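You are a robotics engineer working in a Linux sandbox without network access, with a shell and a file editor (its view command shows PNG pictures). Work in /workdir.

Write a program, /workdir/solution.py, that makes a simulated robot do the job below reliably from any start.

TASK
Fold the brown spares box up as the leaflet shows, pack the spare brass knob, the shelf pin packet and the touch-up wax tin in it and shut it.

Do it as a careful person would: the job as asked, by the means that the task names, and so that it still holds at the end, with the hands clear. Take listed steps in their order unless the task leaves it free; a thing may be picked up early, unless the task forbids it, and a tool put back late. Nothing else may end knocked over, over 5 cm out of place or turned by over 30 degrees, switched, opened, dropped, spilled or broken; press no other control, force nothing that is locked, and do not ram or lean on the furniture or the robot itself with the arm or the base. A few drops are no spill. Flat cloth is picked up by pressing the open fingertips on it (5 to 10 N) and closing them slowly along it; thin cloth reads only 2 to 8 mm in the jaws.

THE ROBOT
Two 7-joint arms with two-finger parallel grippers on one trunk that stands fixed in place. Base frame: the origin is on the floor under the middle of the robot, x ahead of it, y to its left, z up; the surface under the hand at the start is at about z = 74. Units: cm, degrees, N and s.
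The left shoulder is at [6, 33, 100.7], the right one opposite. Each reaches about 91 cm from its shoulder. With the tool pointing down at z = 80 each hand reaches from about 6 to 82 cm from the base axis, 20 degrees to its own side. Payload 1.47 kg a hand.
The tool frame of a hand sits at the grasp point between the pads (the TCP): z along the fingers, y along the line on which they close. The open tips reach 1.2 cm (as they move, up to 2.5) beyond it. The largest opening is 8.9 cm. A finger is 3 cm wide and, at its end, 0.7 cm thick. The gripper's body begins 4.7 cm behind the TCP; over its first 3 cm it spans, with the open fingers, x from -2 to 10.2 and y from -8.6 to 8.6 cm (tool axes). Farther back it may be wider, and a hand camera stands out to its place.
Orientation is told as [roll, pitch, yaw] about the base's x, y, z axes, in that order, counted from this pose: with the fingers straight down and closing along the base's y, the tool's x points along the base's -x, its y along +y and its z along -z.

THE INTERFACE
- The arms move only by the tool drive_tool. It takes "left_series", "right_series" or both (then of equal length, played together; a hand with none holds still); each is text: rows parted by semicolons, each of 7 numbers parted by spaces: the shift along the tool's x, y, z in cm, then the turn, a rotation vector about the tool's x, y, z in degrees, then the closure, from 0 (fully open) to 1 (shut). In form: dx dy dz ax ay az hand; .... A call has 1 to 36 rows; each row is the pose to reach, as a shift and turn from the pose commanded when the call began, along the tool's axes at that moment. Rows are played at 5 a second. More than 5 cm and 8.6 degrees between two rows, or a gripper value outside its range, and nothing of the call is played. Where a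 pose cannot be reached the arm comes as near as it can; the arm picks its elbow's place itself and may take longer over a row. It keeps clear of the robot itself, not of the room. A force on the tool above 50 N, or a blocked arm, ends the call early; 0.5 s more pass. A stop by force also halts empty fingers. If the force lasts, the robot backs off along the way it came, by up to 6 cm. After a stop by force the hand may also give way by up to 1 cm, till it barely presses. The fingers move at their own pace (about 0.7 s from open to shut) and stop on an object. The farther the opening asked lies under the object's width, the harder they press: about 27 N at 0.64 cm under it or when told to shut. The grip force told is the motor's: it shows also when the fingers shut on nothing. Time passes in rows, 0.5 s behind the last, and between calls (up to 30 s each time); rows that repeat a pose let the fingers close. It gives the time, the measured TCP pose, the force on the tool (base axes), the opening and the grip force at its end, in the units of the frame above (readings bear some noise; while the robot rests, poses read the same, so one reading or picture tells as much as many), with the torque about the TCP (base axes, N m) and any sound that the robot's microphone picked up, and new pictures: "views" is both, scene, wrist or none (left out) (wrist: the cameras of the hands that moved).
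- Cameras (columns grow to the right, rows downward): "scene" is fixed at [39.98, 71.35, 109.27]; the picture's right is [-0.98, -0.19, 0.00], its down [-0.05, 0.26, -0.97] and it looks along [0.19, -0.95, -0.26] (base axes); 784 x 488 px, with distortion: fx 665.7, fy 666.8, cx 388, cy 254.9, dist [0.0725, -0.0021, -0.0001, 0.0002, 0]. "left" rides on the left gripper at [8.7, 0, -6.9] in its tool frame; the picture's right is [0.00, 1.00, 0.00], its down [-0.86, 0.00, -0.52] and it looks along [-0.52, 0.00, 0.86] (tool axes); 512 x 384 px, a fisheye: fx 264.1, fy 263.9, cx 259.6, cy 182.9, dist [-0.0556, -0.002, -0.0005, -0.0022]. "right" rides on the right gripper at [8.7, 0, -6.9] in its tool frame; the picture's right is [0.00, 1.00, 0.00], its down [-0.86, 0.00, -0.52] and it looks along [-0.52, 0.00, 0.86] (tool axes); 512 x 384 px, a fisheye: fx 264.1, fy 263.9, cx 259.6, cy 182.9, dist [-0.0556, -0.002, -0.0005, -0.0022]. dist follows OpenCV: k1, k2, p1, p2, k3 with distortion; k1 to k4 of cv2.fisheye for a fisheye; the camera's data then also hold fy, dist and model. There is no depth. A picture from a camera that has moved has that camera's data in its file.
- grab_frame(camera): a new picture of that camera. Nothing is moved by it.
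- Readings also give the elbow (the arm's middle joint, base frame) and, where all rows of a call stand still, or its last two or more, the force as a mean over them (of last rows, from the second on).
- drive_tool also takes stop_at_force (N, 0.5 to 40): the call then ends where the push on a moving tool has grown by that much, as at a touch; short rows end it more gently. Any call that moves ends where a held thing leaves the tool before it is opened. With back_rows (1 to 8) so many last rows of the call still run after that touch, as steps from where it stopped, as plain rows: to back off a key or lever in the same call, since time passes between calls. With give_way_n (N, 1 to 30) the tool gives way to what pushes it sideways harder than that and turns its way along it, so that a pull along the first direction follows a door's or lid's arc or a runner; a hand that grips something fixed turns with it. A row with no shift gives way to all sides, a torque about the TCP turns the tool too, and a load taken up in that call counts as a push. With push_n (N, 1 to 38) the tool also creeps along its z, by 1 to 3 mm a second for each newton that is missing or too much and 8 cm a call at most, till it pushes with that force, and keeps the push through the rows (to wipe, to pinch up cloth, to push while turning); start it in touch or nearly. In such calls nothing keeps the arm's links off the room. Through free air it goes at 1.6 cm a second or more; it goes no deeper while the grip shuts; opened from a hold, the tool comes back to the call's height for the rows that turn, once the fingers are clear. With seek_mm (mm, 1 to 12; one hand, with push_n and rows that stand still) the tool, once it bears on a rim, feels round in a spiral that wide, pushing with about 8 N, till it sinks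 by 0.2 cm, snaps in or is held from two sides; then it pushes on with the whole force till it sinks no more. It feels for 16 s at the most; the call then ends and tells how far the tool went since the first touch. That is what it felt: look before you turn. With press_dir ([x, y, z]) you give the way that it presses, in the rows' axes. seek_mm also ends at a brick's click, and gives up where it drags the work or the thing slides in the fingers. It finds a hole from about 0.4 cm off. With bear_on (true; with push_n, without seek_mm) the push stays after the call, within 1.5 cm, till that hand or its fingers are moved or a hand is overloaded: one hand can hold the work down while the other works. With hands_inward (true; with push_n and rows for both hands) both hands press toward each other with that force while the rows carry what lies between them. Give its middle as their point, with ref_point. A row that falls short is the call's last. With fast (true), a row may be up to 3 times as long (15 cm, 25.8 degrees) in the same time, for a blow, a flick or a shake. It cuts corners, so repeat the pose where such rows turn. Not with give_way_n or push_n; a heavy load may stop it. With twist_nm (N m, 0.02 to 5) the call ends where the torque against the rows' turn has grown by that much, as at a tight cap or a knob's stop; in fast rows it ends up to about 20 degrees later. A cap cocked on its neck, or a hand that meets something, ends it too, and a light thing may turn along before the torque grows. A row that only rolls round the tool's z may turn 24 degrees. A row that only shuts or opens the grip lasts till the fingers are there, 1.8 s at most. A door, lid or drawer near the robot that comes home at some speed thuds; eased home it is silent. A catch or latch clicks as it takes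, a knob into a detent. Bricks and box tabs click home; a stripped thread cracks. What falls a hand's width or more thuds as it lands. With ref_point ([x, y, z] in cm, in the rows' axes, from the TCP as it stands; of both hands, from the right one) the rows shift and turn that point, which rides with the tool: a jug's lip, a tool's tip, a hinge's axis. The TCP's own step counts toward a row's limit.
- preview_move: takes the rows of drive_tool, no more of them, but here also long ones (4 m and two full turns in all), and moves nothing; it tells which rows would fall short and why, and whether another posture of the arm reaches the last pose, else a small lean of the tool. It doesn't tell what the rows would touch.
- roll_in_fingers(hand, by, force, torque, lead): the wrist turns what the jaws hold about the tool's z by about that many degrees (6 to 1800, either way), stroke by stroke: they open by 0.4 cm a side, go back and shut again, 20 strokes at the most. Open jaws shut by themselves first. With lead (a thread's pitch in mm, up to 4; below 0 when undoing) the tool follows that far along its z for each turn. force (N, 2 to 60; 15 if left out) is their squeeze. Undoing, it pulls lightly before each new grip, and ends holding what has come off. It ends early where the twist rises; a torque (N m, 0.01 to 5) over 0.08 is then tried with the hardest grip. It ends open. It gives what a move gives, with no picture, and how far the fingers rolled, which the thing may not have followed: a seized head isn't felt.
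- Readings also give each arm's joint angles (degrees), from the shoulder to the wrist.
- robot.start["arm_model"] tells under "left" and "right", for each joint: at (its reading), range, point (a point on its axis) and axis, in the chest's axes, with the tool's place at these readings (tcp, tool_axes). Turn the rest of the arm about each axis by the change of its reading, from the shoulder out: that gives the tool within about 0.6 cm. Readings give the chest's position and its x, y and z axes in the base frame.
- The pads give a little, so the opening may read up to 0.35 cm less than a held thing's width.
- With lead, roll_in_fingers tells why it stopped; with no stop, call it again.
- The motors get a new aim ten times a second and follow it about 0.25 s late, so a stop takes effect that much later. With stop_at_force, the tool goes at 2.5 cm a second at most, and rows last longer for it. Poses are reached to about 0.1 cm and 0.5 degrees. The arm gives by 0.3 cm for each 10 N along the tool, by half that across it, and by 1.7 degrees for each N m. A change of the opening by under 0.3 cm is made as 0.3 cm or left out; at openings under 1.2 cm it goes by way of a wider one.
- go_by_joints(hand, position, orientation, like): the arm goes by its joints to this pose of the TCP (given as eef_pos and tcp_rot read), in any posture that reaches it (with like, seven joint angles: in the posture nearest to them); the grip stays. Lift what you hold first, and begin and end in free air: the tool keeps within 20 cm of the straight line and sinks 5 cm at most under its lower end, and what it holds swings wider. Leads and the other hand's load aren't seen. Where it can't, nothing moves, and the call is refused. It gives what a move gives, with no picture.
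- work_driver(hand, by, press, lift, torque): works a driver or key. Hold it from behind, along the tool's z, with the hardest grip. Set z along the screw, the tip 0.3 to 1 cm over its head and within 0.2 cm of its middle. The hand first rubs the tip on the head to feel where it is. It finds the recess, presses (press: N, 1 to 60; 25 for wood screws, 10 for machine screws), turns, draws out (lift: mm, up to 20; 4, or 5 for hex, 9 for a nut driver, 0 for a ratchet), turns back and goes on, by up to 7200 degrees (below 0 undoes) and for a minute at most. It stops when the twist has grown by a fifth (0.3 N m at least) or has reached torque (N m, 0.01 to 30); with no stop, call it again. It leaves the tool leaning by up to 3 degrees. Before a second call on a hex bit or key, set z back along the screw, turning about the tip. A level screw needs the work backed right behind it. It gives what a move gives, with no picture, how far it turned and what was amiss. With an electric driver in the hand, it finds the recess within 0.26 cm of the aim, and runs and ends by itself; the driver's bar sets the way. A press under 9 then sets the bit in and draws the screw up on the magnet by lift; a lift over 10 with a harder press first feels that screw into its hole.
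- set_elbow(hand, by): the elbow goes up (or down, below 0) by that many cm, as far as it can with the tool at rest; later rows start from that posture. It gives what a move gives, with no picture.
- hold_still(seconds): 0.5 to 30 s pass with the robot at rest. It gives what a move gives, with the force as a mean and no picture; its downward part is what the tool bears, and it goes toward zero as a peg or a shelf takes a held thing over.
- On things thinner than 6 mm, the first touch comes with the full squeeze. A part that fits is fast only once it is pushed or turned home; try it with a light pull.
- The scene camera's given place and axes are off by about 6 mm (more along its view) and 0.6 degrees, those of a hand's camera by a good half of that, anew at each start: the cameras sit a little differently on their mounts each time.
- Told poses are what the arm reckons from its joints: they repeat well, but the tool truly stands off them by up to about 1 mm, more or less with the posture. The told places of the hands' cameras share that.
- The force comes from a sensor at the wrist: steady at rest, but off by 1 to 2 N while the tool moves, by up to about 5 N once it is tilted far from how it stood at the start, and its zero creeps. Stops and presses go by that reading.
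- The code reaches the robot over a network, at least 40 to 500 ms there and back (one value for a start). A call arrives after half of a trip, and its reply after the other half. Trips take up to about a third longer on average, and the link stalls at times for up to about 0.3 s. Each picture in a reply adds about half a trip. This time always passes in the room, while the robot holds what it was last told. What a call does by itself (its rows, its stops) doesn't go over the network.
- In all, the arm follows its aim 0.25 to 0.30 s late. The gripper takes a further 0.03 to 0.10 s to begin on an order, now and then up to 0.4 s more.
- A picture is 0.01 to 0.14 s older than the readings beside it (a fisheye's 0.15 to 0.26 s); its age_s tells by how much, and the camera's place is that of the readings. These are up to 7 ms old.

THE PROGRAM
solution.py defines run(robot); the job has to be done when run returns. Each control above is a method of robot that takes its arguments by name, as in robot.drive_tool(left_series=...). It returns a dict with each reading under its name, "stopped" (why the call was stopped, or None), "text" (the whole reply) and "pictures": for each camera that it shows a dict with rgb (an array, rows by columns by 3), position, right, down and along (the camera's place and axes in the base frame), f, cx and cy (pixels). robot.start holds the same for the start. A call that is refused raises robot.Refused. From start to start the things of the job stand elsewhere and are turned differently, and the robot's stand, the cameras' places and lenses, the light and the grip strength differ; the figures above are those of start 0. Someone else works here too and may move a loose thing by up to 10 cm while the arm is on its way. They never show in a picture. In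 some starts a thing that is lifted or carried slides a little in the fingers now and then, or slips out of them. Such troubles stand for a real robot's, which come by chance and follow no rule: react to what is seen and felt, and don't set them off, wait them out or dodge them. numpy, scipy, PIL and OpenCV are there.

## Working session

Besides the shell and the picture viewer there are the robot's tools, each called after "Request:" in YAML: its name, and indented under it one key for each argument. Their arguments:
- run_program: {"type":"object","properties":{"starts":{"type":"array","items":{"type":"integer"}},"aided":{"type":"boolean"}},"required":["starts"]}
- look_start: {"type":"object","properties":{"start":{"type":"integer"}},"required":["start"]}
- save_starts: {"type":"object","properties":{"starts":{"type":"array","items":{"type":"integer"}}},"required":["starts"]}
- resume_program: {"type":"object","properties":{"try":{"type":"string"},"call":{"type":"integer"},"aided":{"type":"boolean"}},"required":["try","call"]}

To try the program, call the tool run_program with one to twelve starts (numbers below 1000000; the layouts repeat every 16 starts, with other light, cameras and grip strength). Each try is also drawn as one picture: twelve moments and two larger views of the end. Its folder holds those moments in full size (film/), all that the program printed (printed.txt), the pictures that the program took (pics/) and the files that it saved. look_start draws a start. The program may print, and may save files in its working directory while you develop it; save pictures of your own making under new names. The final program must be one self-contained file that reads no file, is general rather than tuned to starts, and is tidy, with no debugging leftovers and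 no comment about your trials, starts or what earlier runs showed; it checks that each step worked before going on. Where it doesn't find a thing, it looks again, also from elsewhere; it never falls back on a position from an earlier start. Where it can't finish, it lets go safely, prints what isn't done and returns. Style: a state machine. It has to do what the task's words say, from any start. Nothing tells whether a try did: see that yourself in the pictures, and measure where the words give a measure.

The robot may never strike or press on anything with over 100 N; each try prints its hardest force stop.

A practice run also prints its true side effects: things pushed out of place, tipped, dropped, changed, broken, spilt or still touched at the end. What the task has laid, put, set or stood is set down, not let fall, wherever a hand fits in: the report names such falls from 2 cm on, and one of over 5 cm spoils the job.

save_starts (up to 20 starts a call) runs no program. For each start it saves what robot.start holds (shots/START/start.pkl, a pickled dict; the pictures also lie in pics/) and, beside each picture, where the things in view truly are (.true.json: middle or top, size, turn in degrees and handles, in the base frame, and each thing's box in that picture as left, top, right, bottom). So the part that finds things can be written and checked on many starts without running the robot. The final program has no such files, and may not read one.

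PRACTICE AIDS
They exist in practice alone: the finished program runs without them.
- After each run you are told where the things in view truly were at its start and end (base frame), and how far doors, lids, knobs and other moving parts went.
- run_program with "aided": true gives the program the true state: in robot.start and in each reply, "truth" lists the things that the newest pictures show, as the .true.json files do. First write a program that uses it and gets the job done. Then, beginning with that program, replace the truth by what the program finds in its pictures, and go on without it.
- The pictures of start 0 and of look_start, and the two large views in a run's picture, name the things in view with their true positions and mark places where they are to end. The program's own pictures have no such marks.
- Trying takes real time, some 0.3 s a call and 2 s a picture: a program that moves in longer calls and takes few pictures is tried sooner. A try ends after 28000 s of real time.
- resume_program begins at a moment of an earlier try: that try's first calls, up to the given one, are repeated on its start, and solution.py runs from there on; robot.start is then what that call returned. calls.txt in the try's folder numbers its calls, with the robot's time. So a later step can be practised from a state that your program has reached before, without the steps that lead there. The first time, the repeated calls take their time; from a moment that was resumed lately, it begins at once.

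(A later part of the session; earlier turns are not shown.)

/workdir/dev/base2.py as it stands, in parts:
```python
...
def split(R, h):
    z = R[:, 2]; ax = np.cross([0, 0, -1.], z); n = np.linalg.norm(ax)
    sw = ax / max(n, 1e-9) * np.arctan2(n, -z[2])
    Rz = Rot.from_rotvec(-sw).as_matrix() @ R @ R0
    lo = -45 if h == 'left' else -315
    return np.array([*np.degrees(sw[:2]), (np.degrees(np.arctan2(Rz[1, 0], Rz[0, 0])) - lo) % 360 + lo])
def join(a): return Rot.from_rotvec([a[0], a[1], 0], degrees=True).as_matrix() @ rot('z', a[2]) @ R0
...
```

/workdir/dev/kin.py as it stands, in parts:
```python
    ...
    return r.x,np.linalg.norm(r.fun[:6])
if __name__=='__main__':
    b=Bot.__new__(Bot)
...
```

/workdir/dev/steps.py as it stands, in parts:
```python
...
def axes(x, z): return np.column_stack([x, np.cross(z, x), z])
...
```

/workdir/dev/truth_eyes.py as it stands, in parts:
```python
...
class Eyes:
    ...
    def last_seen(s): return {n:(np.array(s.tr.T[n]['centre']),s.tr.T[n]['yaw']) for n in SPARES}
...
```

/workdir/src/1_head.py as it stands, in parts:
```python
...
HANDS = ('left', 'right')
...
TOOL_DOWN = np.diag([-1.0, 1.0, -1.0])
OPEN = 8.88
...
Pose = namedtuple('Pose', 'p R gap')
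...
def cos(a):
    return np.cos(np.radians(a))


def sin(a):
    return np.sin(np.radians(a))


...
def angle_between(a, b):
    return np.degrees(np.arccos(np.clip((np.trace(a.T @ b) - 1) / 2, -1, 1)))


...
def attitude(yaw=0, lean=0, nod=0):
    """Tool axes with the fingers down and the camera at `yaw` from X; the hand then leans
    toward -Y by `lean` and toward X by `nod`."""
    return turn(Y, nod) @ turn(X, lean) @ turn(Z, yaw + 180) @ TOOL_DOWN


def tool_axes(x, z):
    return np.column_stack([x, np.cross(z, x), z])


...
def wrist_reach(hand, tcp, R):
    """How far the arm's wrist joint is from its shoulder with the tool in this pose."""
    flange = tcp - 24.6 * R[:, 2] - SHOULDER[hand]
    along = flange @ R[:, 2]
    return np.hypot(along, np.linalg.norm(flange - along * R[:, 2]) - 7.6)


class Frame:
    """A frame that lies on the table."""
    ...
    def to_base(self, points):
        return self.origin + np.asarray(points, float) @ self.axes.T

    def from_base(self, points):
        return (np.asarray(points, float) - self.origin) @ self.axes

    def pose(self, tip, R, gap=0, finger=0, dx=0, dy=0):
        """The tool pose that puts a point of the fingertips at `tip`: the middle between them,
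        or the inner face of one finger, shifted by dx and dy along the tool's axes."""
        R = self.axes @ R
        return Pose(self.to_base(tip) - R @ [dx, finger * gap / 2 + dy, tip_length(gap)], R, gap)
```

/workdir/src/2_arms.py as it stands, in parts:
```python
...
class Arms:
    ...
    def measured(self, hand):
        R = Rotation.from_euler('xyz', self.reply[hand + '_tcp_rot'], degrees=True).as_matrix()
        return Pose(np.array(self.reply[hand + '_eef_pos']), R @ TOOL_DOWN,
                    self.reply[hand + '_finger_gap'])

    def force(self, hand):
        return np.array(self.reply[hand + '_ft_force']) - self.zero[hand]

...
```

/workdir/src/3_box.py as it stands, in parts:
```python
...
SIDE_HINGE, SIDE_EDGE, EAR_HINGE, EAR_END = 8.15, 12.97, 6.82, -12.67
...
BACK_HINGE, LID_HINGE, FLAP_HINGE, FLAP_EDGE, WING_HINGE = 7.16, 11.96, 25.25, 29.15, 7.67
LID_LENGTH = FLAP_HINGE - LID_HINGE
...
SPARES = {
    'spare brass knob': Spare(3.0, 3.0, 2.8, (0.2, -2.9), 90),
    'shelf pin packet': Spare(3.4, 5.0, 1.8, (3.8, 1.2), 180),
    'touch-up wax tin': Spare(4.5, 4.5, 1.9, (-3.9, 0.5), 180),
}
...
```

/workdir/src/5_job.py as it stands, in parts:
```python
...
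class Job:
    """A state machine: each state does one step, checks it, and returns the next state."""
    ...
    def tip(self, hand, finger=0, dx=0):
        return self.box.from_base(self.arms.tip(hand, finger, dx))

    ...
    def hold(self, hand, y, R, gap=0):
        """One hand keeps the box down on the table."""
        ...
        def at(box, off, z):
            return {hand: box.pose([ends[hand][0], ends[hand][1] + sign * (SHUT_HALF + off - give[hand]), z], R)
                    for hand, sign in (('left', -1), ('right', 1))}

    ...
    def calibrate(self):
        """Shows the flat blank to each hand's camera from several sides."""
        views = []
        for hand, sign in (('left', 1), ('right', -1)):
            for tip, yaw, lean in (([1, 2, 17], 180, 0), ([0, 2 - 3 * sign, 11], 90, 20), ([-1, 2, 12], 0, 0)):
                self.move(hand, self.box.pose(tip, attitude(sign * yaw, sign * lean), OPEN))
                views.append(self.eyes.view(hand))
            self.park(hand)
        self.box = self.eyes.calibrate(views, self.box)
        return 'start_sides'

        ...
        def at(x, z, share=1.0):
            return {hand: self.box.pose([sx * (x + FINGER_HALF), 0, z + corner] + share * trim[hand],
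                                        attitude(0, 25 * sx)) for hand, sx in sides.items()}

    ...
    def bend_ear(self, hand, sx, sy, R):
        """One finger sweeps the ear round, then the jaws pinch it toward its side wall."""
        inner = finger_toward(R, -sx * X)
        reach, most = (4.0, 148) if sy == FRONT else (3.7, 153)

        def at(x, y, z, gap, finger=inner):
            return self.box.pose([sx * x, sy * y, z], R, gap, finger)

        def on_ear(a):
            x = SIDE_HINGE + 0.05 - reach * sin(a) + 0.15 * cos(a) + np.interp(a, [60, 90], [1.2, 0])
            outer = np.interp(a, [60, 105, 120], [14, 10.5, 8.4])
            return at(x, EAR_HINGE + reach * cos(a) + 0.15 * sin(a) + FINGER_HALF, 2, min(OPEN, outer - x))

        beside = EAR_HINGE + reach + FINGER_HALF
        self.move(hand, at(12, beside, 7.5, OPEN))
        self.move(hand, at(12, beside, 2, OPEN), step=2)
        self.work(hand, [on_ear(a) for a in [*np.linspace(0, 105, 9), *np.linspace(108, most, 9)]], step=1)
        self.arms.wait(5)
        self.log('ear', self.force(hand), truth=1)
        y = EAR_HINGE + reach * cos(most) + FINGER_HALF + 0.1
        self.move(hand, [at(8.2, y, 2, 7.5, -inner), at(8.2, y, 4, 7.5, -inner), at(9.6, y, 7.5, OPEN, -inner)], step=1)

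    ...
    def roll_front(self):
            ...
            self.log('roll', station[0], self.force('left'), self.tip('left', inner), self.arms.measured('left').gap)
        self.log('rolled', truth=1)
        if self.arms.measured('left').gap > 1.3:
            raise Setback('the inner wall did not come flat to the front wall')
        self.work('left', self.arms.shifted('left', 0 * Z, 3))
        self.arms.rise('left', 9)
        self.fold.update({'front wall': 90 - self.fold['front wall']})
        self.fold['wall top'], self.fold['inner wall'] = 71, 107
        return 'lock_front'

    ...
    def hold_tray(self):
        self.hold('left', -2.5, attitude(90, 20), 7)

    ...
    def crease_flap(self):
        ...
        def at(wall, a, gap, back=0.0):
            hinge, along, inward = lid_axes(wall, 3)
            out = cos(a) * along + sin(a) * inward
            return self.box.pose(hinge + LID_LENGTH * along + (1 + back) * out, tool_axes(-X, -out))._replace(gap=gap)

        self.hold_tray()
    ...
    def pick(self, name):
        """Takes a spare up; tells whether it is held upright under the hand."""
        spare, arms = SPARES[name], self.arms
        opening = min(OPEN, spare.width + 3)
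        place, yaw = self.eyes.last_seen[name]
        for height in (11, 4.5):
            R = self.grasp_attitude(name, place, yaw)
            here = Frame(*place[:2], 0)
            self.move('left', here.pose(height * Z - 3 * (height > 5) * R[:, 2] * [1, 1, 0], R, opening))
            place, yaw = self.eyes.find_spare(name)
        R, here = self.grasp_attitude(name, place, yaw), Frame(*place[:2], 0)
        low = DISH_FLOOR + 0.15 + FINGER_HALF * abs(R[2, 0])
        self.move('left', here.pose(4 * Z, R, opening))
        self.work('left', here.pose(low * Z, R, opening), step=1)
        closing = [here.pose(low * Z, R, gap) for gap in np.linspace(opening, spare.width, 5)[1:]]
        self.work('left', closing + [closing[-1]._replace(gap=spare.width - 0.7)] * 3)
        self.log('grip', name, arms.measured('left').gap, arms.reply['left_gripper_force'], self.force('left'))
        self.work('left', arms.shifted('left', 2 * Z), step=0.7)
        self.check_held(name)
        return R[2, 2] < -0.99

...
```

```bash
        r=s.robot.grab_frame(camera=cam); s.take(r); return r
    def text(s): return ' '.join('%s=%d'%(AB(k),round(v)) for k,v in sorted(s.fold.items()) if abs(v)>=1.5)+' box=(%.1f %.1f %.1f)'%(s.box.x,s.box.y,s.box.yaw)
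class Eyes:
    def __init__(s,robot): s.robot=robot; s.tr=Truth(robot); s.n=0; s.records=[]
    def shot(s,kind,hands,**kw):
        pics=[s.tr.grab(h)['pictures'][h] for h in hands]
        s.n+=1
        np.savez_compressed('see%03d.npz'%s.n,**{h:p['rgb'] for h,p in zip(hands,pics)}) if SAVE else None
        s.records.append(dict(n=s.n,kind=kind,state=STATE[0],cams={h:{k:(np.asarray(v).tolist() if k!='model' else v) for k,v in p.items() if k!='rgb'} for h,p in zip(hands,pics)},box=[s.tr.box.x,s.tr.box.y,s.tr.box.yaw],fold=dict(s.tr.fold),
            things={k:v for k,v in s.tr.T.items() if not k.startswith('brown')},poses={h:[np.asarray(x).tolist() for x in JOB[0].arms.measured(h)] for h in HANDS},**kw))
        json.dump(s.records,open('see.json','w'))
    @property
    def last_seen(s): return {n:(np.array(s.tr.T[n]['centre']),s.tr.T[n]['yaw']) for n in SPARES}
    def view(s,h): s.shot('calib',[h])
    def find_blank(s): s.shot('survey',HANDS); return s.tr.box
    def calibrate(s,views,box): return s.tr.box
    def fit_box(s,hands,box,fold,panels):
        s.shot('fit',hands,prior=[box.x,box.y,box.yaw],prior_fold=dict(fold),panels=list(panels))
        for p in panels: fold[p]=s.tr.fold[p]
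        JOB[0].log('  see',s.tr.text()); return s.tr.box
    def find_spare(s,n): s.shot('spare',['left'],name=n); return s.last_seen[n]
    def clear_heading(s,n):
        L=s.last_seen; d=min((L[m][0]-L[n][0] for m in L if m!=n),key=np.linalg.norm); return np.degrees(np.arctan2(d[1],d[0]))
    def plan_slide(s,box):
        from scipy.spatial import cKDTree
        edge=EDGES[int(np.argmin([np.hypot(box.x-a,box.y-b) for a,b,_ in EDGES]))][2]
        d=s.tr.T['spares dish']; D=Frame(*d['centre'][:2],d['yaw']); pts=D.to_base([(x,y,0) for x in np.linspace(-5.5,5.5,12) for y in np.linspace(-12.5,12.5,26)])
        x=max(min(52,edge+19),edge+11.5)
        for y in np.arange(-6,-30,-1.):
            g=Frame(x,y,184); q=g.from_base(pts)
            if not ((q[:,1]>-23.5)&(abs(q[:,0])<5)|(q[:,1]>-19.5)&(abs(q[:,0])<15)).any(): break
        q=box.from_base(pts); best=None
        for a in ((10.4,EAR_END),(0,FRONT_EDGE),(-10.4,EAR_END)):
            cl=np.hypot(np.maximum(abs(q[:,0]-a[0])-1.5,0),np.maximum(abs(q[:,1]-a[1]+1.5)-0.5,0)).min()
            sc=min(cl,2)+0.01*a[0]
            if best is None or sc>best[0]: best=(sc,a)
        a=best[1]; return g,{'left':a,'right':(float(np.clip(a[0],-4,4)),FLAP_EDGE)}
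EDGES=[(60.2,-16.4,43),(45.5,-24.7,28.5),(63.5,-9.5,38),(57.3,-7,43),(59.5,-12.4,38),(53.1,1.3,33),(65,-4.3,43),(64.2,-5.4,43),(48.3,-14.8,29),(64.3,-5.3,48),(48.2,-5.3,33),(52,-18.9,38),(49.3,-12.8,34),(54.3,-2.6,28),(62.2,-2.1,43),(58.6,-8.9,43)]
SAVE=True; STATE=['']; JOB=[None]
E
cat > dev/hooks.py <<'E'
LOG=open('log.txt','w')
def _fmt(v):
    if isinstance(v,np.ndarray): return '('+' '.join('%.2f'%x for x in v)+')'
    return '%.2f'%v if isinstance(v,(float,np.floating)) else str(v)
def _log(self,*a,truth=0):
    t=''
    if truth and DETAIL: self.eyes.tr.grab('scene'); t=self.eyes.tr.text()
    print(*map(_fmt,a),t,file=LOG,flush=True)
Job.log=_log
DETAIL=True
class Spy:
    def __init__(s,r): s._r=r; s.n=0; s.start=r.start; s.Refused=r.Refused; s.lo={h:np.full(7,999.) for h in HANDS}; s.hi={h:np.full(7,-999.) for h in HANDS}; s.q={}
    def __getattr__(s,k):
        f=getattr(s._r,k)
        def g(**kw):
            r=f(**kw); s.n+=1
            ex=[l for l in r['text'].split('\n') if l.strip() and not l.startswith(('left_','right_','chest','clock','taken'))]
            if ex and k!='grab_frame': print('   >>',s.n,k,[e[:200] for e in ex],file=LOG,flush=True)
            for h in HANDS:
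                if h+'_joint angles' in r: q=np.array(r[h+'_joint angles']); s.lo[h]=np.minimum(s.lo[h],q); s.hi[h]=np.maximum(s.hi[h],q); s.q[h]=q
            s.clock=r.get('clock',0)
            return r
        return g
def drive_states(job,robot,state,until=None):
    JOB[0]=job
    while state and state!=until:
        STATE[0]=state; print('==',state,'call',robot.n,file=LOG,flush=True)
        try: nxt=getattr(job,state)()
        except Setback as e:
            print('FAILED',state,'call',robot.n,e); print('FAILED',e,file=LOG,flush=True); return
        for h in HANDS: print('   q',h,robot.lo[h].round().astype(int),robot.hi[h].round().astype(int),file=LOG,flush=True); robot.lo[h][:]=999; robot.hi[h][:]=-999
        state=nxt
    print('done',job.eyes.tr.text())
E
cat > dev/x.py <<'E'
def run(robot):
    robot=Spy(robot); drive_states(Job(robot),robot,'survey')
E
cat > mk.sh <<'E'
cat src/1_head.py src/2_arms.py src/3_box.py dev/truth_eyes.py src/5_job.py dev/hooks.py dev/x.py > solution.py
E
sh mk.sh; python3 -c "import ast;ast.parse(open('solution.py').read())"
```

```text
(no output)
```

```bash
cd /workdir && cat > dev/dry.py <<'E'
import sys,pickle,numpy as np
src=''.join(open('/workdir/src/'+f).read() for f in ('1_head.py','2_arms.py','3_box.py'))
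exec(src)
STATE=['']
def spheres(p,R,gap):
    L=[(0,s*(gap/2+0.4),z,r) for s in(-1,1) for z,r in((0,1.4),(-2.5,1.7))]+[(0,s*(gap/2*0.6+3.6),-5.5,2.1) for s in(-1,1)]+[(0,s*2,-9,4.2) for s in (-1,1)]+[(0,0,z,4.8) for z in(-13,-17,-21,-25)]+[(8.7,0,-7.5,2.4),(6,0,-11,2),(9.5,0,-10.5,2)]
    L=np.array(L,float); return p+L[:,:3]@R.T,L[:,3]
class Fake:
    Refused=RuntimeError
    def __init__(s):
        s.P={'left':Pose(np.array([43,17,100.]),TOOL_DOWN,OPEN),'right':Pose(np.array([43,-17,100.]),TOOL_DOWN,OPEN)}; s.stat={}; s.start=s.rep(); s.calls=0; s.rows=0
    def rep(s,text=''):
        r={'stopped':None,'text':text}
        for h,(p,R,g) in s.P.items():
            f=np.zeros(3)
            if STATE[0]=='start_sides' and p[2]<81 and abs(JOB[0].box.from_base(p)[0])<14.6: f=JOB[0].box.axes@X*(26 if h=='left' else -26)
            if STATE[0]=='pack' and g<4.6: g+=0.7
            r.update({h+'_eef_pos':p,h+'_tcp_rot':Rotation.from_matrix(R@TOOL_DOWN).as_euler('xyz',degrees=True),h+'_finger_gap':g,h+'_ft_force':f,h+'_gripper_force':20})
        return r
    def check(s):
        st=s.stat.setdefault(STATE[0],dict(clear=99,lo=[99,99],hi=[0,0],low=99))
        (a,ra),(b,rb)=[spheres(*s.P[h]) for h in HANDS]
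        d=(np.linalg.norm(a[:,None]-b[None],axis=-1)-ra[:,None]-rb[None]).min()
        if d<st['clear']: st['clear']=d; st['at']=s.calls
        st['low']=min(st['low'],(a[4:,2]-ra[4:]).min()-74,(b[4:,2]-rb[4:]).min()-74)
        for i,h in enumerate(HANDS):
            w=wrist_reach(h,*s.P[h][:2]); st['lo'][i]=min(st['lo'][i],w); st['hi'][i]=max(st['hi'][i],w)
    def drive_tool(s,left_series=None,right_series=None,**kw):
        s.calls+=1; P0=dict(s.P); S={h:np.array([r.split() for r in t.split(';')],float) for h,t in(('left',left_series),('right',right_series)) if t}
        for i in range(len(next(iter(S.values())))):
            s.rows+=1
            for h,rows in S.items():
                r=rows[i]; p=P0[h].p+P0[h].R@r[:3]; R=P0[h].R@Rotation.from_rotvec(r[3:6],degrees=True).as_matrix()
                assert np.linalg.norm(p-s.P[h].p)<5 and angle_between(R,s.P[h].R)<8.6,(STATE,h,angle_between(R,s.P[h].R))
                s.P[h]=Pose(p,R,np.interp(r[6],[0,.25,.5,.75,.9,1],[OPEN,6.69,4.4,2.21,.8,0]))
            s.check()
        return s.rep('click, click' if STATE[0]=='lock_front' else '')
    def go_by_joints(s,**k): return s.rep()
    def hold_still(s,**k): return s.rep()
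class Eyes:
    def __init__(s,r): s.last_seen={n:(np.array([55+7*i,20,75.]),100.) for i,n in enumerate(SPARES)}
    def find_blank(s): return Frame(*START)
    def plan_slide(s,b): return Frame(*GOAL),{'left':(10.4,EAR_END),'right':(4,FLAP_EDGE)}
    def fit_box(s,h,box,f,p): return box
    def view(s,h): pass
    def calibrate(s,v,b): return b
    def clear_heading(s,n): return 0.
    def find_spare(s,n):
        if JOB[0].box.from_base(JOB[0].arms.tip('left'))[1]>-6: s.last_seen[n]=(JOB[0].box.to_base([0,0,1]),0.)
        return s.last_seen[n]
exec(open('/workdir/src/5_job.py').read()); Job.log=lambda *a,**k:None
JOB=[None]
def dry(start,goal,verbose=True):
    global START,GOAL; START,GOAL=start,goal; STATE[0]=''
    r=Fake(); j=JOB[0]=Job(r); st='survey'
    while st: STATE[0]=st; st=getattr(j,st)()
    if verbose:
        for k,v in r.stat.items(): print('%-16s clear %.1f (call %d) low %.1f reach L %.0f-%.0f R %.0f-%.0f'%(k,v['clear'],v['at'],v['low'],v['lo'][0],v['hi'][0],v['lo'][1],v['hi'][1]))
        print(r.calls,'calls',r.rows,'rows')
    return r.stat
if __name__=='__main__':
    dry((60,-10,170),(50,-12,184))
    for g in ((47,-8,184),(47,-18,184),(47,-8,192),(54,-20,184),(59.5,-6,184),(59.5,-6,175)):
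        S=dry(g,g,False); S.pop('pack'); print(g,[(f,i,k,round(S[k][f][i],1)) for f,fn in(('lo',min),('hi',max)) for i in(0,1) for k in [fn(S,key=lambda k:S[k][f][i])]])
E
python3 dev/dry.py
```

```text
survey           clear 19.8 (call 1) low 29.4 reach L 40-40 R 40-41
slide_blank      clear 21.0 (call 3) low 5.8 reach L 38-49 R 35-41
calibrate        clear 7.5 (call 16) low 15.0 reach L 43-59 R 39-43
start_sides      clear 8.0 (call 32) low 3.7 reach L 35-42 R 42-55
fold_sides       clear 3.3 (call 44) low 4.8 reach L 35-54 R 38-45
fold_front_ears  clear 5.9 (call 58) low 4.8 reach L 29-56 R 38-38
fold_back_ears   clear 7.3 (call 82) low 4.6 reach L 38-42 R 21-55
raise_front      clear 5.2 (call 100) low 4.6 reach L 36-43 R 38-43
roll_front       clear 6.0 (call 120) low 7.6 reach L 36-51 R 38-43
lock_front       clear 6.6 (call 127) low 11.4 reach L 51-52 R 38-42
raise_back       clear 2.3 (call 150) low 5.1 reach L 47-52 R 39-50
crease_wings     clear 6.8 (call 156) low 6.1 reach L 47-47 R 23-59
crease_flap      clear -0.0 (call 167) low 6.1 reach L 39-48 R 40-49
pack             clear 17.7 (call 193) low 5.6 reach L 37-59 R 49-49
close_wings      clear 7.2 (call 213) low 4.2 reach L 31-43 R 49-59
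tuck_flap        clear 4.5 (call 230) low 5.3 reach L 37-53 R 38-49
237 calls 1802 rows
(47, -8, 184) [('lo', 0, 'fold_front_ears', np.float64(23.9)), ('lo', 1, 'fold_back_ears', np.float64(18.6)), ('hi', 0, 'calibrate', np.float64(53.7)), ('hi', 1, 'crease_wings', np.float64(55.4))]
(47, -18, 184) [('lo', 0, 'fold_front_ears', np.float64(31.5)), ('lo', 1, 'fold_back_ears', np.float64(19.4)), ('hi', 0, 'calibrate', np.float64(61.1)), ('hi', 1, 'close_wings', np.float64(58.9))]
(47, -8, 192) [('lo', 0, 'fold_front_ears', np.float64(24.1)), ('lo', 1, 'fold_back_ears', np.float64(21.7)), ('hi', 0, 'calibrate', np.float64(54.0)), ('hi', 1, 'close_wings', np.float64(59.8))]
(54, -20, 184) [('lo', 0, 'fold_front_ears', np.float64(37.4)), ('lo', 1, 'fold_back_ears', np.float64(26.7)), ('hi', 0, 'calibrate', np.float64(67.0)), ('hi', 1, 'close_wings', np.float64(66.0))]
(59.5, -6, 184) [('lo', 0, 'fold_front_ears', np.float64(32.9)), ('lo', 1, 'crease_wings', np.float64(30.8)), ('hi', 0, 'fold_front_ears', np.float64(63.0)), ('hi', 1, 'crease_wings', np.float64(67.5))]
(59.5, -6, 175) [('lo', 0, 'fold_front_ears', np.float64(34.8)), ('lo', 1, 'crease_wings', np.float64(26.3)), ('hi', 0, 'fold_front_ears', np.float64(66.9)), ('hi', 1, 'close_wings', np.float64(63.7))]
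```

```bash
cd /workdir && python3 - <<'E'
s=open('dev/dry.py').read()
s=s.replace("d=(np.linalg.norm(a[:,None]-b[None],axis=-1)-ra[:,None]-rb[None]).min()","D=(np.linalg.norm(a[:,None]-b[None],axis=-1)-ra[:,None]-rb[None]); d=D.min()")
s=s.replace("st['at']=s.calls","st['at']=s.calls; i,k=np.unravel_index(D.argmin(),D.shape); st['pair']=(int(i),int(k),JOB[0].box.from_base(a[i]).round().tolist(),JOB[0].box.from_base(b[k]).round().tolist()) if JOB[0].box else None")
s=s.replace("v['hi'][1]))\n        print(r.calls","v['hi'][1]),v['pair'] if v['clear']<5 else '')\n        print(r.calls")
s=s.replace("round(S[k][f][i],1)","round(float(S[k][f][i]),1)").replace("(59.5,-6,184),(59.5,-6,175)","(58,-6,184),(58,-6,178),(53,-20,180)")
open('dev/dry.py','w').write(s)
s=open('src/5_job.py').read()
s=s.replace("at(12, beside, 7.5, OPEN))","at(12, beside, 7.5, 2.5))").replace("at(12, beside, 2, OPEN), step=2","at(12, beside, 2, 2.5), step=2")
s=s.replace("[1, 2, 17], 180, 0","[1, -2 * sign + 2, 17], 180, 10")
open('src/5_job.py','w').write(s)
E
sed -i 's/x=max(min(52,edge+19),edge+11.5)/x=max(min(51,edge+19),edge+10)/; s/g=Frame(x,y,184)/g=Frame(x,y,float(np.interp(x,[47,56],[188,180])))/' dev/truth_eyes.py; python3 dev/dry.py
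```

```text
survey           clear 19.8 (call 1) low 29.4 reach L 40-40 R 40-41 
slide_blank      clear 21.0 (call 3) low 5.8 reach L 38-49 R 35-41 
calibrate        clear 7.7 (call 18) low 15.0 reach L 42-59 R 39-43 
start_sides      clear 8.0 (call 32) low 3.7 reach L 35-42 R 42-55 
fold_sides       clear 3.3 (call 44) low 4.8 reach L 35-54 R 38-45 (12, 12, [8.0, 2.0, 12.0], [8.0, 10.0, 12.0])
fold_front_ears  clear 5.9 (call 58) low 4.8 reach L 31-53 R 38-38 
fold_back_ears   clear 7.3 (call 82) low 4.6 reach L 38-42 R 25-52 
raise_front      clear 5.2 (call 100) low 4.6 reach L 36-43 R 38-43 
roll_front       clear 6.0 (call 120) low 7.6 reach L 36-51 R 38-43 
lock_front       clear 6.6 (call 127) low 11.4 reach L 51-52 R 38-42 
raise_back       clear 2.3 (call 150) low 5.1 reach L 47-52 R 39-50 (14, 2, [-0.0, 2.0, 16.0], [-0.0, 8.0, 17.0])
crease_wings     clear 6.8 (call 156) low 6.1 reach L 47-47 R 23-59 
crease_flap      clear -0.0 (call 167) low 6.1 reach L 39-48 R 40-49 (11, 11, [-0.0, -12.0, 27.0], [-0.0, -3.0, 31.0])
pack             clear 17.7 (call 193) low 5.6 reach L 37-59 R 49-49 
close_wings      clear 7.2 (call 213) low 4.2 reach L 31-43 R 49-59 
tuck_flap        clear 4.5 (call 230) low 5.3 reach L 37-53 R 38-49 (12, 7, [-0.0, 3.0, 15.0], [2.0, 14.0, 13.0])
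237 calls 1784 rows
(47, -8, 184) [('lo', 0, 'fold_front_ears', 25.9), ('lo', 1, 'crease_wings', 19.0), ('hi', 0, 'calibrate', 53.7), ('hi', 1, 'crease_wings', 55.4)]
(47, -18, 184) [('lo', 0, 'close_wings', 32.5), ('lo', 1, 'crease_wings', 22.4), ('hi', 0, 'calibrate', 61.1), ('hi', 1, 'close_wings', 58.9)]
(47, -8, 192) [('lo', 0, 'close_wings', 24.9), ('lo', 1, 'crease_wings', 23.4), ('hi', 0, 'calibrate', 53.8), ('hi', 1, 'close_wings', 59.8)]
(54, -20, 184) [('lo', 0, 'close_wings', 39.1), ('lo', 1, 'crease_wings', 29.2), ('hi', 0, 'calibrate', 67.0), ('hi', 1, 'close_wings', 66.0)]
(58, -6, 184) [('lo', 0, 'fold_front_ears', 34.1), ('lo', 1, 'crease_wings', 29.3), ('hi', 0, 'calibrate', 60.5), ('hi', 1, 'crease_wings', 66.0)]
(58, -6, 178) [('lo', 0, 'close_wings', 34.8), ('lo', 1, 'crease_wings', 26.2), ('hi', 0, 'fold_front_ears', 61.1), ('hi', 1, 'close_wings', 63.0)]
(53, -20, 180) [('lo', 0, 'fold_front_ears', 38.7), ('lo', 1, 'crease_wings', 26.1), ('hi', 0, 'calibrate', 66.3), ('hi', 1, 'close_wings', 62.7)]
```

```bash
cd /workdir && python3 - <<'E'
s=open('src/5_job.py').read()
s=s.replace("self.hold('left', -2.5, attitude(90, 20), 7)","self.hold('left', -1, attitude(90, 26), 7)")
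s=s.replace("""            return self.box.pose(hinge + LID_LENGTH * along + (1 + back) * out, tool_axes(-X, -out))._replace(gap=gap)
""","""            R = tool_axes(sin(15) * out - cos(15) * X, -cos(15) * out - sin(15) * X)
            return self.box.pose(hinge + LID_LENGTH * along + (1.2 + back) * out, R)._replace(gap=gap)
""")
s=s.replace("([1, -2 * sign + 2, 17], 180, 10)","([3, 2 - 4 * sign, 17], 180, 10)")
open('src/5_job.py','w').write(s)
E
python3 dev/dry.py | egrep 'flap|raise_back|^\('; sh mk.sh
```

```text
raise_back       clear 2.1 (call 150) low 5.1 reach L 47-52 R 39-50 (12, 2, [-0.0, 3.0, 14.0], [-0.0, 8.0, 17.0])
crease_flap      clear 1.1 (call 167) low 6.0 reach L 37-47 R 33-49 (14, 6, [-0.0, 2.0, 17.0], [3.0, 8.0, 20.0])
tuck_flap        clear 4.5 (call 230) low 5.3 reach L 37-53 R 38-49 (12, 6, [0.0, 3.0, 15.0], [-2.0, 14.0, 13.0])
(47, -8, 184) [('lo', 0, 'fold_front_ears', 25.9), ('lo', 1, 'crease_wings', 19.0), ('hi', 0, 'calibrate', 53.7), ('hi', 1, 'crease_wings', 55.4)]
(47, -18, 184) [('lo', 0, 'close_wings', 32.5), ('lo', 1, 'crease_wings', 22.4), ('hi', 0, 'calibrate', 61.1), ('hi', 1, 'close_wings', 58.9)]
(47, -8, 192) [('lo', 0, 'close_wings', 24.9), ('lo', 1, 'crease_wings', 23.4), ('hi', 0, 'calibrate', 53.8), ('hi', 1, 'close_wings', 59.8)]
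(54, -20, 184) [('lo', 0, 'close_wings', 39.1), ('lo', 1, 'crease_wings', 29.2), ('hi', 0, 'calibrate', 67.0), ('hi', 1, 'close_wings', 66.0)]
(58, -6, 184) [('lo', 0, 'fold_front_ears', 34.1), ('lo', 1, 'crease_wings', 29.3), ('hi', 0, 'calibrate', 60.5), ('hi', 1, 'crease_wings', 66.0)]
(58, -6, 178) [('lo', 0, 'close_wings', 34.8), ('lo', 1, 'crease_wings', 26.2), ('hi', 0, 'fold_front_ears', 61.1), ('hi', 1, 'close_wings', 63.0)]
(53, -20, 180) [('lo', 0, 'fold_front_ears', 38.7), ('lo', 1, 'crease_wings', 26.1), ('hi', 0, 'calibrate', 66.3), ('hi', 1, 'close_wings', 62.7)]
```

Request:
run_program:
  starts: [14,4]
  aided: true

```text
start 14: the program ran to its end; ended at 101 s after 51 calls; force stops 0; side effects: none; picture: runs/038_start14/film.png
truly, at the start (base frame, cm): brown spares box middle [62.2, -2.1, 74.1], turned 132.0 degrees; spare brass knob middle [55.7, 39.3, 75.8], turned -165.0 degrees; brown spares box inside top [62.1, -2.2, 74.3], turned 132.0 degrees; shelf pin packet middle [57.7, 31.8, 75.3], turned -159.0 degrees; touch-up wax tin middle [59.8, 24.3, 75.3], turned -165.0 degrees; brown spares box right lid wing middle [41.8, -7.8, 74.1], turned to 0.0 degrees (shut 90.0, open 0.0); brown spares box right back ear middle [48.1, -0.7, 74.1], turned to 0.0 degrees (shut 90.0, open 0.0); brown spares box lid middle [48.5, -14.6, 74.1], turned to -0.0 degrees (shut 90.0, open 0.0); brown spares box back wall middle [55.1, -8.5, 74.1], turned to -0.0 degrees (shut 90.0, open 0.0); brown spares box lid flap middle [42.1, -20.4, 74.1], turned to 0.0 degrees (shut 90.0, open 0.0); brown spares box right side middle [55.1, 5.7, 74.1], turned to 0.0 degrees (shut 90.0, open 0.0); brown spares box left lid wing middle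 [54.7, -21.9, 74.1], turned to 0.0 degrees (shut 90.0, open 0.0); brown spares box left back ear middle [62.3, -16.3, 74.1], turned to 0.0 degrees (shut 90.0, open 0.0); brown spares box left side middle [69.3, -9.9, 74.1], turned to -0.0 degrees (shut 90.0, open 0.0); brown spares box right front ear middle [62.3, 12.3, 74.1], turned to -0.0 degrees (shut 90.0, open 0.0); brown spares box front wall middle [69.3, 4.4, 74.1], turned to -0.0 degrees (shut 90.0, open 0.0)
truly, at the end (base frame, cm): brown spares box middle [54.9, -6.1, 74.2], turned 180.0 degrees; spare brass knob middle [55.7, 39.3, 75.8], turned -165.0 degrees; brown spares box inside top [54.9, -6.3, 74.3], turned 180.0 degrees; shelf pin packet middle [57.7, 31.8, 75.3], turned -159.0 degrees; touch-up wax tin middle [59.8, 24.3, 75.3], turned -165.0 degrees; brown spares box left side middle [65.4, -6.2, 74.7], turned to 12.8 degrees (shut 90.0, open 0.0); brown spares box right side middle [44.4, -6.1, 74.7], turned to 14.0 degrees (shut 90.0, open 0.0); brown spares box left back ear middle [65.4, -15.7, 74.7], turned to 0.0 degrees (shut 90.0, open 0.0); brown spares box left front ear middle [65.5, 3.6, 74.7], turned to 0.0 degrees (shut 90.0, open 0.0); brown spares box right front ear middle [44.5, 3.7, 74.7], turned to 0.1 degrees (shut 90.0, open 0.0); brown spares box right back ear middle [44.4, -15.6, 74.7], turned to 0.0 degrees (shut 90.0, open 0.0); brown spares box front wall middle [55.0, 3.4, 74.2], turned to 0.1 degrees (shut 90.0, open 0.0); brown spares box back wall middle [54.9, -15.7, 74.2], turned to -0.0 degrees (shut 90.0, open 0.0); brown spares box wall top middle [55.0, 6.2, 74.2], turned to -0.0 degrees (shut 90.0, open 0.0); spares box leaflet middle [92.1, -11.5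, 87.3], turned -95.0 degrees; brown spares box left lid wing middle [64.3, -25.1, 74.2], turned to 0.0 degrees (shut 90.0, open 0.0)
truly, parts that move: brown spares box right lid wing turns from 90 (shut) to 0 (open) degrees: 0 at the start, 0 to 0 on the way, 0 at the end; brown spares box right back ear turns from 90 (shut) to 0 (open) degrees: 0 at the start, 0 to 0 on the way, 0 at the end; brown spares box lid turns from 90 (shut) to 0 (open) degrees: -0 at the start, -0.4 to 0.4 on the way, 0 at the end; brown spares box back wall turns from 90 (shut) to 0 (open) degrees: -0 at the start, -0.5 to 0.1 on the way, -0 at the end; brown spares box lid flap turns from 90 (shut) to 0 (open) degrees: 0 at the start, 0 to 0 on the way, -0 at the end; brown spares box right side turns from 90 (shut) to 0 (open) degrees: 0 at the start, -4 to 26.2 on the way, 14 at the end; brown spares box left lid wing turns from 90 (shut) to 0 (open) degrees: 0 at the start, 0 to 0 on the way, 0 at the end; brown spares box left back ear turns from 90 (shut) to 0 (open) degrees: 0 at the start, 0 to 0 on the way, 0 at the end
FAILED start_sides call 51 the near side stands at 14 degrees

start 4: the program ran to its end; ended at 33 s after 19 calls; force stops 0; side effects: none; picture: runs/038_start4/film.png
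truly, at the start (base frame, cm): brown spares box middle [59.5, -12.4, 74.1], turned -144.0 degrees; spare brass knob middle [64.6, 25.1, 75.8], turned 132.0 degrees; brown spares box inside top [59.6, -12.5, 74.3], turned -144.0 degrees; shelf pin packet middle [58.8, 19.9, 75.3], turned 138.0 degrees; touch-up wax tin middle [53.0, 14.7, 75.3], turned 132.0 degrees; brown spares box right front ear middle [45.3, -10.6, 74.1], turned to -0.0 degrees (shut 90.0, open 0.0); brown spares box right side middle [50.9, -18.5, 74.1], turned to -0.0 degrees (shut 90.0, open 0.0); brown spares box front wall middle [53.9, -4.6, 74.1], turned to -0.0 degrees (shut 90.0, open 0.0); brown spares box wall top middle [52.3, -2.4, 74.1], turned to -0.0 degrees (shut 90.0, open 0.0); brown spares box inner wall middle [50.7, -0.2, 74.1], turned to 0.0 degrees (shut 90.0, open 0.0); spares dish middle [58.8, 19.9, 74.7], turned 132.0 degrees; brown spares box right back ear middle [56.5, -26.2, 74.1], turned to 0.0 degrees (shut 90.0, open 0.0); brown spares box left front ear middle [62.4, 1.7, 74.1], turned to -0.0 degrees (shut 90.0, open 0.0); brown spares box back wall middle [65.1, -20.1, 74.1], turned to -0.0 degrees (shut 90.0, open 0.0); brown spares box left side middle [68.1, -6.2, 74.1], turned to -0.0 degrees (shut 90.0, open 0.0); brown spares box right lid wing middle [62.8, -33.3, 74.1], turned to 0.0 degrees (shut 90.0, open 0.0)
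truly, at the end (base frame, cm): brown spares box middle [52.7, -14.4, 74.2], turned -168.0 degrees; spare brass knob middle [64.6, 25.1, 75.8], turned 132.0 degrees; brown spares box inside top [52.8, -14.5, 74.3], turned -168.0 degrees; shelf pin packet middle [58.8, 19.9, 75.3], turned 138.0 degrees; touch-up wax tin middle [53.0, 14.7, 75.3], turned 132.0 degrees; brown spares box right front ear middle [40.4, -7.0, 74.2], turned to 0.0 degrees (shut 90.0, open 0.0); brown spares box inner wall middle [49.7, 0.3, 74.2], turned to -0.0 degrees (shut 90.0, open 0.0); brown spares box wall top middle [50.2, -2.3, 74.2], turned to -0.0 degrees (shut 90.0, open 0.0); brown spares box front wall middle [50.8, -5.0, 74.2], turned to 0.0 degrees (shut 90.0, open 0.0); brown spares box lid flap middle [58.3, -41.0, 74.2], turned to -0.0 degrees (shut 90.0, open 0.0); brown spares box right side middle [42.4, -16.5, 74.2], turned to -0.0 degrees (shut 90.0, open 0.0); brown spares box right lid wing middle [47.3, -34.8, 74.2], turned to 0.0 degrees (shut 90.0, open 0.0); brown spares box lid middle [56.5, -32.6, 74.2], turned to 0.0 degrees (shut 90.0, open 0.0); brown spares box left front ear middle [61.1, -2.7, 74.2], turned to 0.0 degrees (shut 90.0, open 0.0); brown spares box right back ear middle [44.3, -25.8, 74.2], turned to 0.0 degrees (shut 90.0, open 0.0); brown spares box left lid wing middle [65.9, -31.0, 74.2], turned to 0.0 degrees (shut 90.0, open 0.0)
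truly, parts that move: brown spares box right front ear turns from 90 (shut) to 0 (open) degrees: -0 at the start, -0 to -0 on the way, 0 at the end; brown spares box right side turns from 90 (shut) to 0 (open) degrees: -0 at the start, -0 to -0 on the way, -0 at the end; brown spares box front wall turns from 90 (shut) to 0 (open) degrees: -0 at the start, -0 to -0 on the way, 0 at the end; brown spares box wall top turns from 90 (shut) to 0 (open) degrees: -0 at the start, -0 to -0 on the way, -0 at the end; brown spares box inner wall turns from 90 (shut) to 0 (open) degrees: 0 at the start, 0 to 0 on the way, -0 at the end; brown spares box right back ear turns from 90 (shut) to 0 (open) degrees: 0 at the start, 0 to 0 on the way, 0 at the end; brown spares box left front ear turns from 90 (shut) to 0 (open) degrees: -0 at the start, -0 to -0 on the way, 0 at the end; brown spares box back wall turns from 90 (shut) to 0 (open) degrees: -0 at the start, -0 to -0 on the way, -0 at the end
FAILED slide_blank call 19 the blank did not follow the hands
```

```bash
cd /workdir; cat runs/038_start14/log.txt runs/038_start4/log.txt; ls runs/038_start4
```

```text
== survey call 0
   >> 1 drive_tool ["left joints allow a turn about the tool's z of: [70.0, -340.0]"]
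   >> 3 drive_tool ["right joints allow a turn about the tool's z of: [360.0, -20.0]"]
   q left [  42  -26  -38  127  -16   72 -156] [  62  -21  -21  128   -8   74 -149]
   q right [  21  -21  -21  111   -8   68 -162] [  42    0    6  128    0   72 -147]
== slide_blank call 6
   >> 7 drive_tool ["left joints allow a turn about the tool's z of: [150.0, -230.0]", "right joints allow a turn about the tool's z of: [220.0, -240.0]"]
   >> 8 drive_tool ["left joints allow a turn about the tool's z of: [150.0, -230.0]", "right joints allow a turn about the tool's z of: [160.0, -300.0]"]
  see  box=(62.2 -2.1 132.5) 
   >> 11 drive_tool ["left joints allow a turn about the tool's z of: [170.0, -240.0]", "right joints allow a turn about the tool's z of: [110.0, -250.0]"]
   >> 12 drive_tool ["left joints allow a turn about the tool's z of: [170.0, -240.0]", "right joints allow a turn about the tool's z of: [100.0, -240.0]"]
   >> 13 drive_tool ["left joints allow a turn about the tool's z of: [170.0, -240.0]", "right joints allow a turn about the tool's z of: [100.0, -240.0]"]
   >> 14 drive_tool ["left joints allow a turn about the tool's z of: [170.0, -240.0]", "right joints allow a turn about the tool's z of: [100.0, -250.0]"]
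squeeze (-0.30 -4.47 1.90) (-0.90 5.98 0.50) 
   >> 15 drive_tool ["left joints allow a turn about the tool's z of: [240.0, -190.0]", "right joints allow a turn about the tool's z of: [210.0, -230.0]"]
   >> 16 drive_tool ["left joints allow a turn about the tool's z of: [260.0, -180.0]", "right joints allow a turn about the tool's z of: [220.0, -210.0]"]
carried (4.06 -5.48 5.40) (-4.53 3.20 0.10) 
   >> 17 drive_tool ["left joints allow a turn about the tool's z of: [260.0, -180.0]", "right joints allow a turn about the tool's z of: [220.0, -210.0]"]
   >> 18 drive_tool ["left joints allow a turn about the tool's z of: [250.0, -130.0]", "right joints allow a turn about the tool's z of: [180.0, -160.0]"]
  see  box=(53.1 -6.0 182.7) 
   q left [ 34  -7 -43  80  -6  31 -44] [ 77  46 -23 134  24  69  40]
   q right [-20 -24   6 126  -7  22 -11] [ 15  17  21 157   8  61  73]
== calibrate call 20
   >> 21 drive_tool ["left joints allow a turn about the tool's z of: [210.0, -170.0]"]
   >> 23 drive_tool ["left joints allow a turn about the tool's z of: [150.0, -270.0]"]
   >> 25 drive_tool ["left joints allow a turn about the tool's z of: [40.0, -340.0]"]
   >> 27 drive_tool ["left joints allow a turn about the tool's z of: [10.0, -360.0]"]
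   >> 28 drive_tool ["right joints allow a turn about the tool's z of: [160.0, -190.0]"]
   >> 30 drive_tool ["right joints allow a turn about the tool's z of: [270.0, -140.0]"]
   >> 32 drive_tool ["right joints allow a turn about the tool's z of: [330.0, -50.0]"]
   >> 34 drive_tool ["right joints allow a turn about the tool's z of: [350.0, 0.0]"]
   q left [  37    8  -41   81    3   43 -159] [ 74  37 -12 118  37  63  23]
   q right [ -33   -1   12  107  -20   41 -174] [ -3  25  41 126  16  56  14]
== start_sides call 34
   >> 35 drive_tool ["left joints allow a turn about the tool's z of: [10.0, -330.0]", "right joints allow a turn about the tool's z of: [360.0, -30.0]"]
   >> 36 drive_tool ["left joints allow a turn about the tool's z of: [90.0, -360.0]", "right joints allow a turn about the tool's z of: [360.0, -30.0]"]
   >> 37 drive_tool ["left joints allow a turn about the tool's z of: [90.0, -360.0]", "right joints allow a turn about the tool's z of: [360.0, -20.0]"]
   >> 38 drive_tool ["left joints allow a turn about the tool's z of: [90.0, -360.0]", "right joints allow a turn about the tool's z of: [360.0, -30.0]"]
steer -0.03 4.30 (14.57 0.13 0.20) (-14.45 0.11 0.30) 
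   >> 39 drive_tool ["left joints allow a turn about the tool's z of: [90.0, -360.0]", "right joints allow a turn about the tool's z of: [360.0, -30.0]"]
steer -0.03 12.24 (14.64 0.05 0.02) (-14.33 0.28 0.42) 
   >> 40 drive_tool ["left joints allow a turn about the tool's z of: [90.0, -360.0]", "right joints allow a turn about the tool's z of: [360.0, -30.0]"]
steer -0.03 18.99 (14.73 0.12 -0.02) (-14.20 0.29 0.50) 
   >> 41 drive_tool ["left joints allow a turn about the tool's z of: [80.0, -360.0]", "right joints allow a turn about the tool's z of: [360.0, -30.0]"]
steer -0.03 23.80 (14.80 0.08 0.00) (-14.10 0.18 0.42) 
   >> 42 drive_tool ["left joints allow a turn about the tool's z of: [80.0, -360.0]", "right joints allow a turn about the tool's z of: [360.0, -30.0]"]
steer 0.34 25.28 (14.83 0.04 0.43) (-14.13 0.15 0.68) 
   >> 43 drive_tool ["left joints allow a turn about the tool's z of: [80.0, -360.0]", "right joints allow a turn about the tool's z of: [360.0, -30.0]"]
steer 0.67 25.36 (14.74 -0.02 0.96) (-14.10 0.11 0.97) 
   >> 44 drive_tool ["left joints allow a turn about the tool's z of: [80.0, -360.0]", "right joints allow a turn about the tool's z of: [360.0, -30.0]"]
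steer 1.08 26.69 (14.63 0.05 1.26) (-14.03 -0.02 1.41) 
   >> 45 drive_tool ["left joints allow a turn about the tool's z of: [80.0, -360.0]", "right joints allow a turn about the tool's z of: [360.0, -30.0]"]
steer 1.49 25.63 (14.41 0.05 1.97) (-13.92 -0.04 1.79) 
   >> 46 drive_tool ["left joints allow a turn about the tool's z of: [80.0, -360.0]", "right joints allow a turn about the tool's z of: [360.0, -30.0]"]
steer 1.96 25.56 (14.23 0.07 2.35) (-13.73 -0.06 2.34) 
   >> 47 drive_tool ["left joints allow a turn about the tool's z of: [80.0, -360.0]", "right joints allow a turn about the tool's z of: [360.0, -40.0]"]
up (0.10 0.09 -0.10) (-0.69 0.23 -0.10) (10.48 -0.02 3.71) (-10.39 -0.06 3.58) 
   >> 48 drive_tool ["left joints allow a turn about the tool's z of: [90.0, -360.0]", "right joints allow a turn about the tool's z of: [360.0, -30.0]"]
   >> 49 drive_tool ["left joints allow a turn about the tool's z of: [20.0, -330.0]", "right joints allow a turn about the tool's z of: [360.0, -30.0]"]
  see FS=13 NS=14 box=(54.9 -6.1 179.8) 
FAILED the near side stands at 14 degrees
== survey call 0
   >> 1 drive_tool ["left joints allow a turn about the tool's z of: [70.0, -340.0]"]
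   >> 3 drive_tool ["right joints allow a turn about the tool's z of: [360.0, -20.0]"]
   q left [  42  -46  -56  125  -37   72 -156] [  93  -22  -21  128   -8   85 -130]
   q right [  27  -21  -21  118   -8   68 -160] [  41   -6   -3  128    0   72 -151]
== slide_blank call 6
   >> 7 drive_tool ["left joints allow a turn about the tool's z of: [200.0, -150.0]", "right joints allow a turn about the tool's z of: [230.0, -130.0]"]
   >> 8 drive_tool ["left joints allow a turn about the tool's z of: [290.0, -100.0]", "right joints allow a turn about the tool's z of: [230.0, -130.0]"]
  see  box=(59.5 -12.4 215.7) 
   >> 11 drive_tool ["left joints allow a turn about the tool's z of: [290.0, -130.0]", "right joints allow a turn about the tool's z of: [240.0, -130.0]"]
   >> 12 drive_tool ["left joints allow a turn about the tool's z of: [290.0, -130.0]", "right joints allow a turn about the tool's z of: [240.0, -140.0]"]
   >> 13 drive_tool ["left joints allow a turn about the tool's z of: [290.0, -130.0]", "right joints allow a turn about the tool's z of: [240.0, -140.0]"]
   >> 14 drive_tool ["left joints allow a turn about the tool's z of: [290.0, -130.0]", "right joints allow a turn about the tool's z of: [240.0, -150.0]"]
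squeeze (0.05 -3.36 6.10) (-0.63 5.63 1.70) 
   >> 15 drive_tool ["left joints allow a turn about the tool's z of: [270.0, -160.0]", "right joints allow a turn about the tool's z of: [240.0, -190.0]"]
carried (-0.23 1.40 4.90) (-1.95 2.26 4.60) 
   >> 16 drive_tool ["left joints allow a turn about the tool's z of: [270.0, -160.0]", "right joints allow a turn about the tool's z of: [240.0, -190.0]"]
   >> 17 drive_tool ["left joints allow a turn about the tool's z of: [220.0, -120.0]", "right joints allow a turn about the tool's z of: [240.0, -140.0]"]
  see  box=(52.8 -14.4 191.7) 
FAILED the blank did not follow the hands
calls.txt
film
film.png
log.txt
pics
printed.txt
see.json
see001.npz
see002.npz
see003.npz
solution.py
```

```bash
cd /workdir; ls -l --time-style=full-iso runs/038_start14 runs/038_start4 | awk '{print $7,$9}'; ls -l --time-style=full-iso runs/038_start14/pics | awk '{print $7,$9}' | grep png | tr '\n' ' '; python3 -c "
import cv2,numpy as np,glob
fs=sorted(glob.glob('runs/038_start4/film/*'));print(fs)"
```

```text
 
 
00:00:00.000000000 calls.txt
15:53:44.537947747 film
00:00:00.000000000 film.png
15:53:32.817387542 log.txt
15:53:32.757336705 pics
15:53:32.817387542 printed.txt
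15:53:32.817387542 see.json
15:49:10.481937730 see001.npz
15:49:30.305938455 see002.npz
15:50:55.953941585 see003.npz
15:51:02.757941834 see004.npz
15:51:11.445942151 see005.npz
15:51:20.241942473 see006.npz
15:51:32.545942922 see007.npz
15:51:40.209943202 see008.npz
15:51:47.593943472 see009.npz
15:53:32.809947318 see010.npz
15:48:54.386353907 solution.py
 
 
 
00:00:00.000000000 calls.txt
15:50:40.973941037 film
00:00:00.000000000 film.png
15:50:30.342806058 log.txt
15:50:30.268818572 pics
15:50:30.342806058 printed.txt
15:50:30.342806058 see.json
15:49:12.333937798 see001.npz
15:49:29.385938421 see002.npz
15:50:30.337940649 see003.npz
15:48:55.404942687 solution.py
00:00:00.000000000 000_left.png 00:00:00.000000000 000_right.png 00:00:00.000000000 000_scene.png 00:00:00.000000000 006_left.png 00:00:00.000000000 007_right.png 00:00:00.000000000 011_left.png 00:00:00.000000000 012_right.png 00:00:00.000000000 025_left.png 00:00:00.000000000 026_right.png 00:00:00.000000000 028_left.png 00:00:00.000000000 031_left.png 00:00:00.000000000 033_left.png 00:00:00.000000000 037_right.png 00:00:00.000000000 040_right.png 00:00:00.000000000 042_right.png 00:00:00.000000000 064_left.png 00:00:00.000000000 065_right.png ['runs/038_start4/film/00_0s.png', 'runs/038_start4/film/01_0s.png', 'runs/038_start4/film/02_5s.png', 'runs/038_start4/film/03_5s.png', 'runs/038_start4/film/04_13s.png', 'runs/038_start4/film/05_13s.png', 'runs/038_start4/film/06_18s.png', 'runs/038_start4/film/07_18s.png', 'runs/038_start4/film/08_29s.png', 'runs/038_start4/film/09_29s.png', 'runs/038_start4/film/10_33s.png', 'runs/038_start4/film/11_33s.png']
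```

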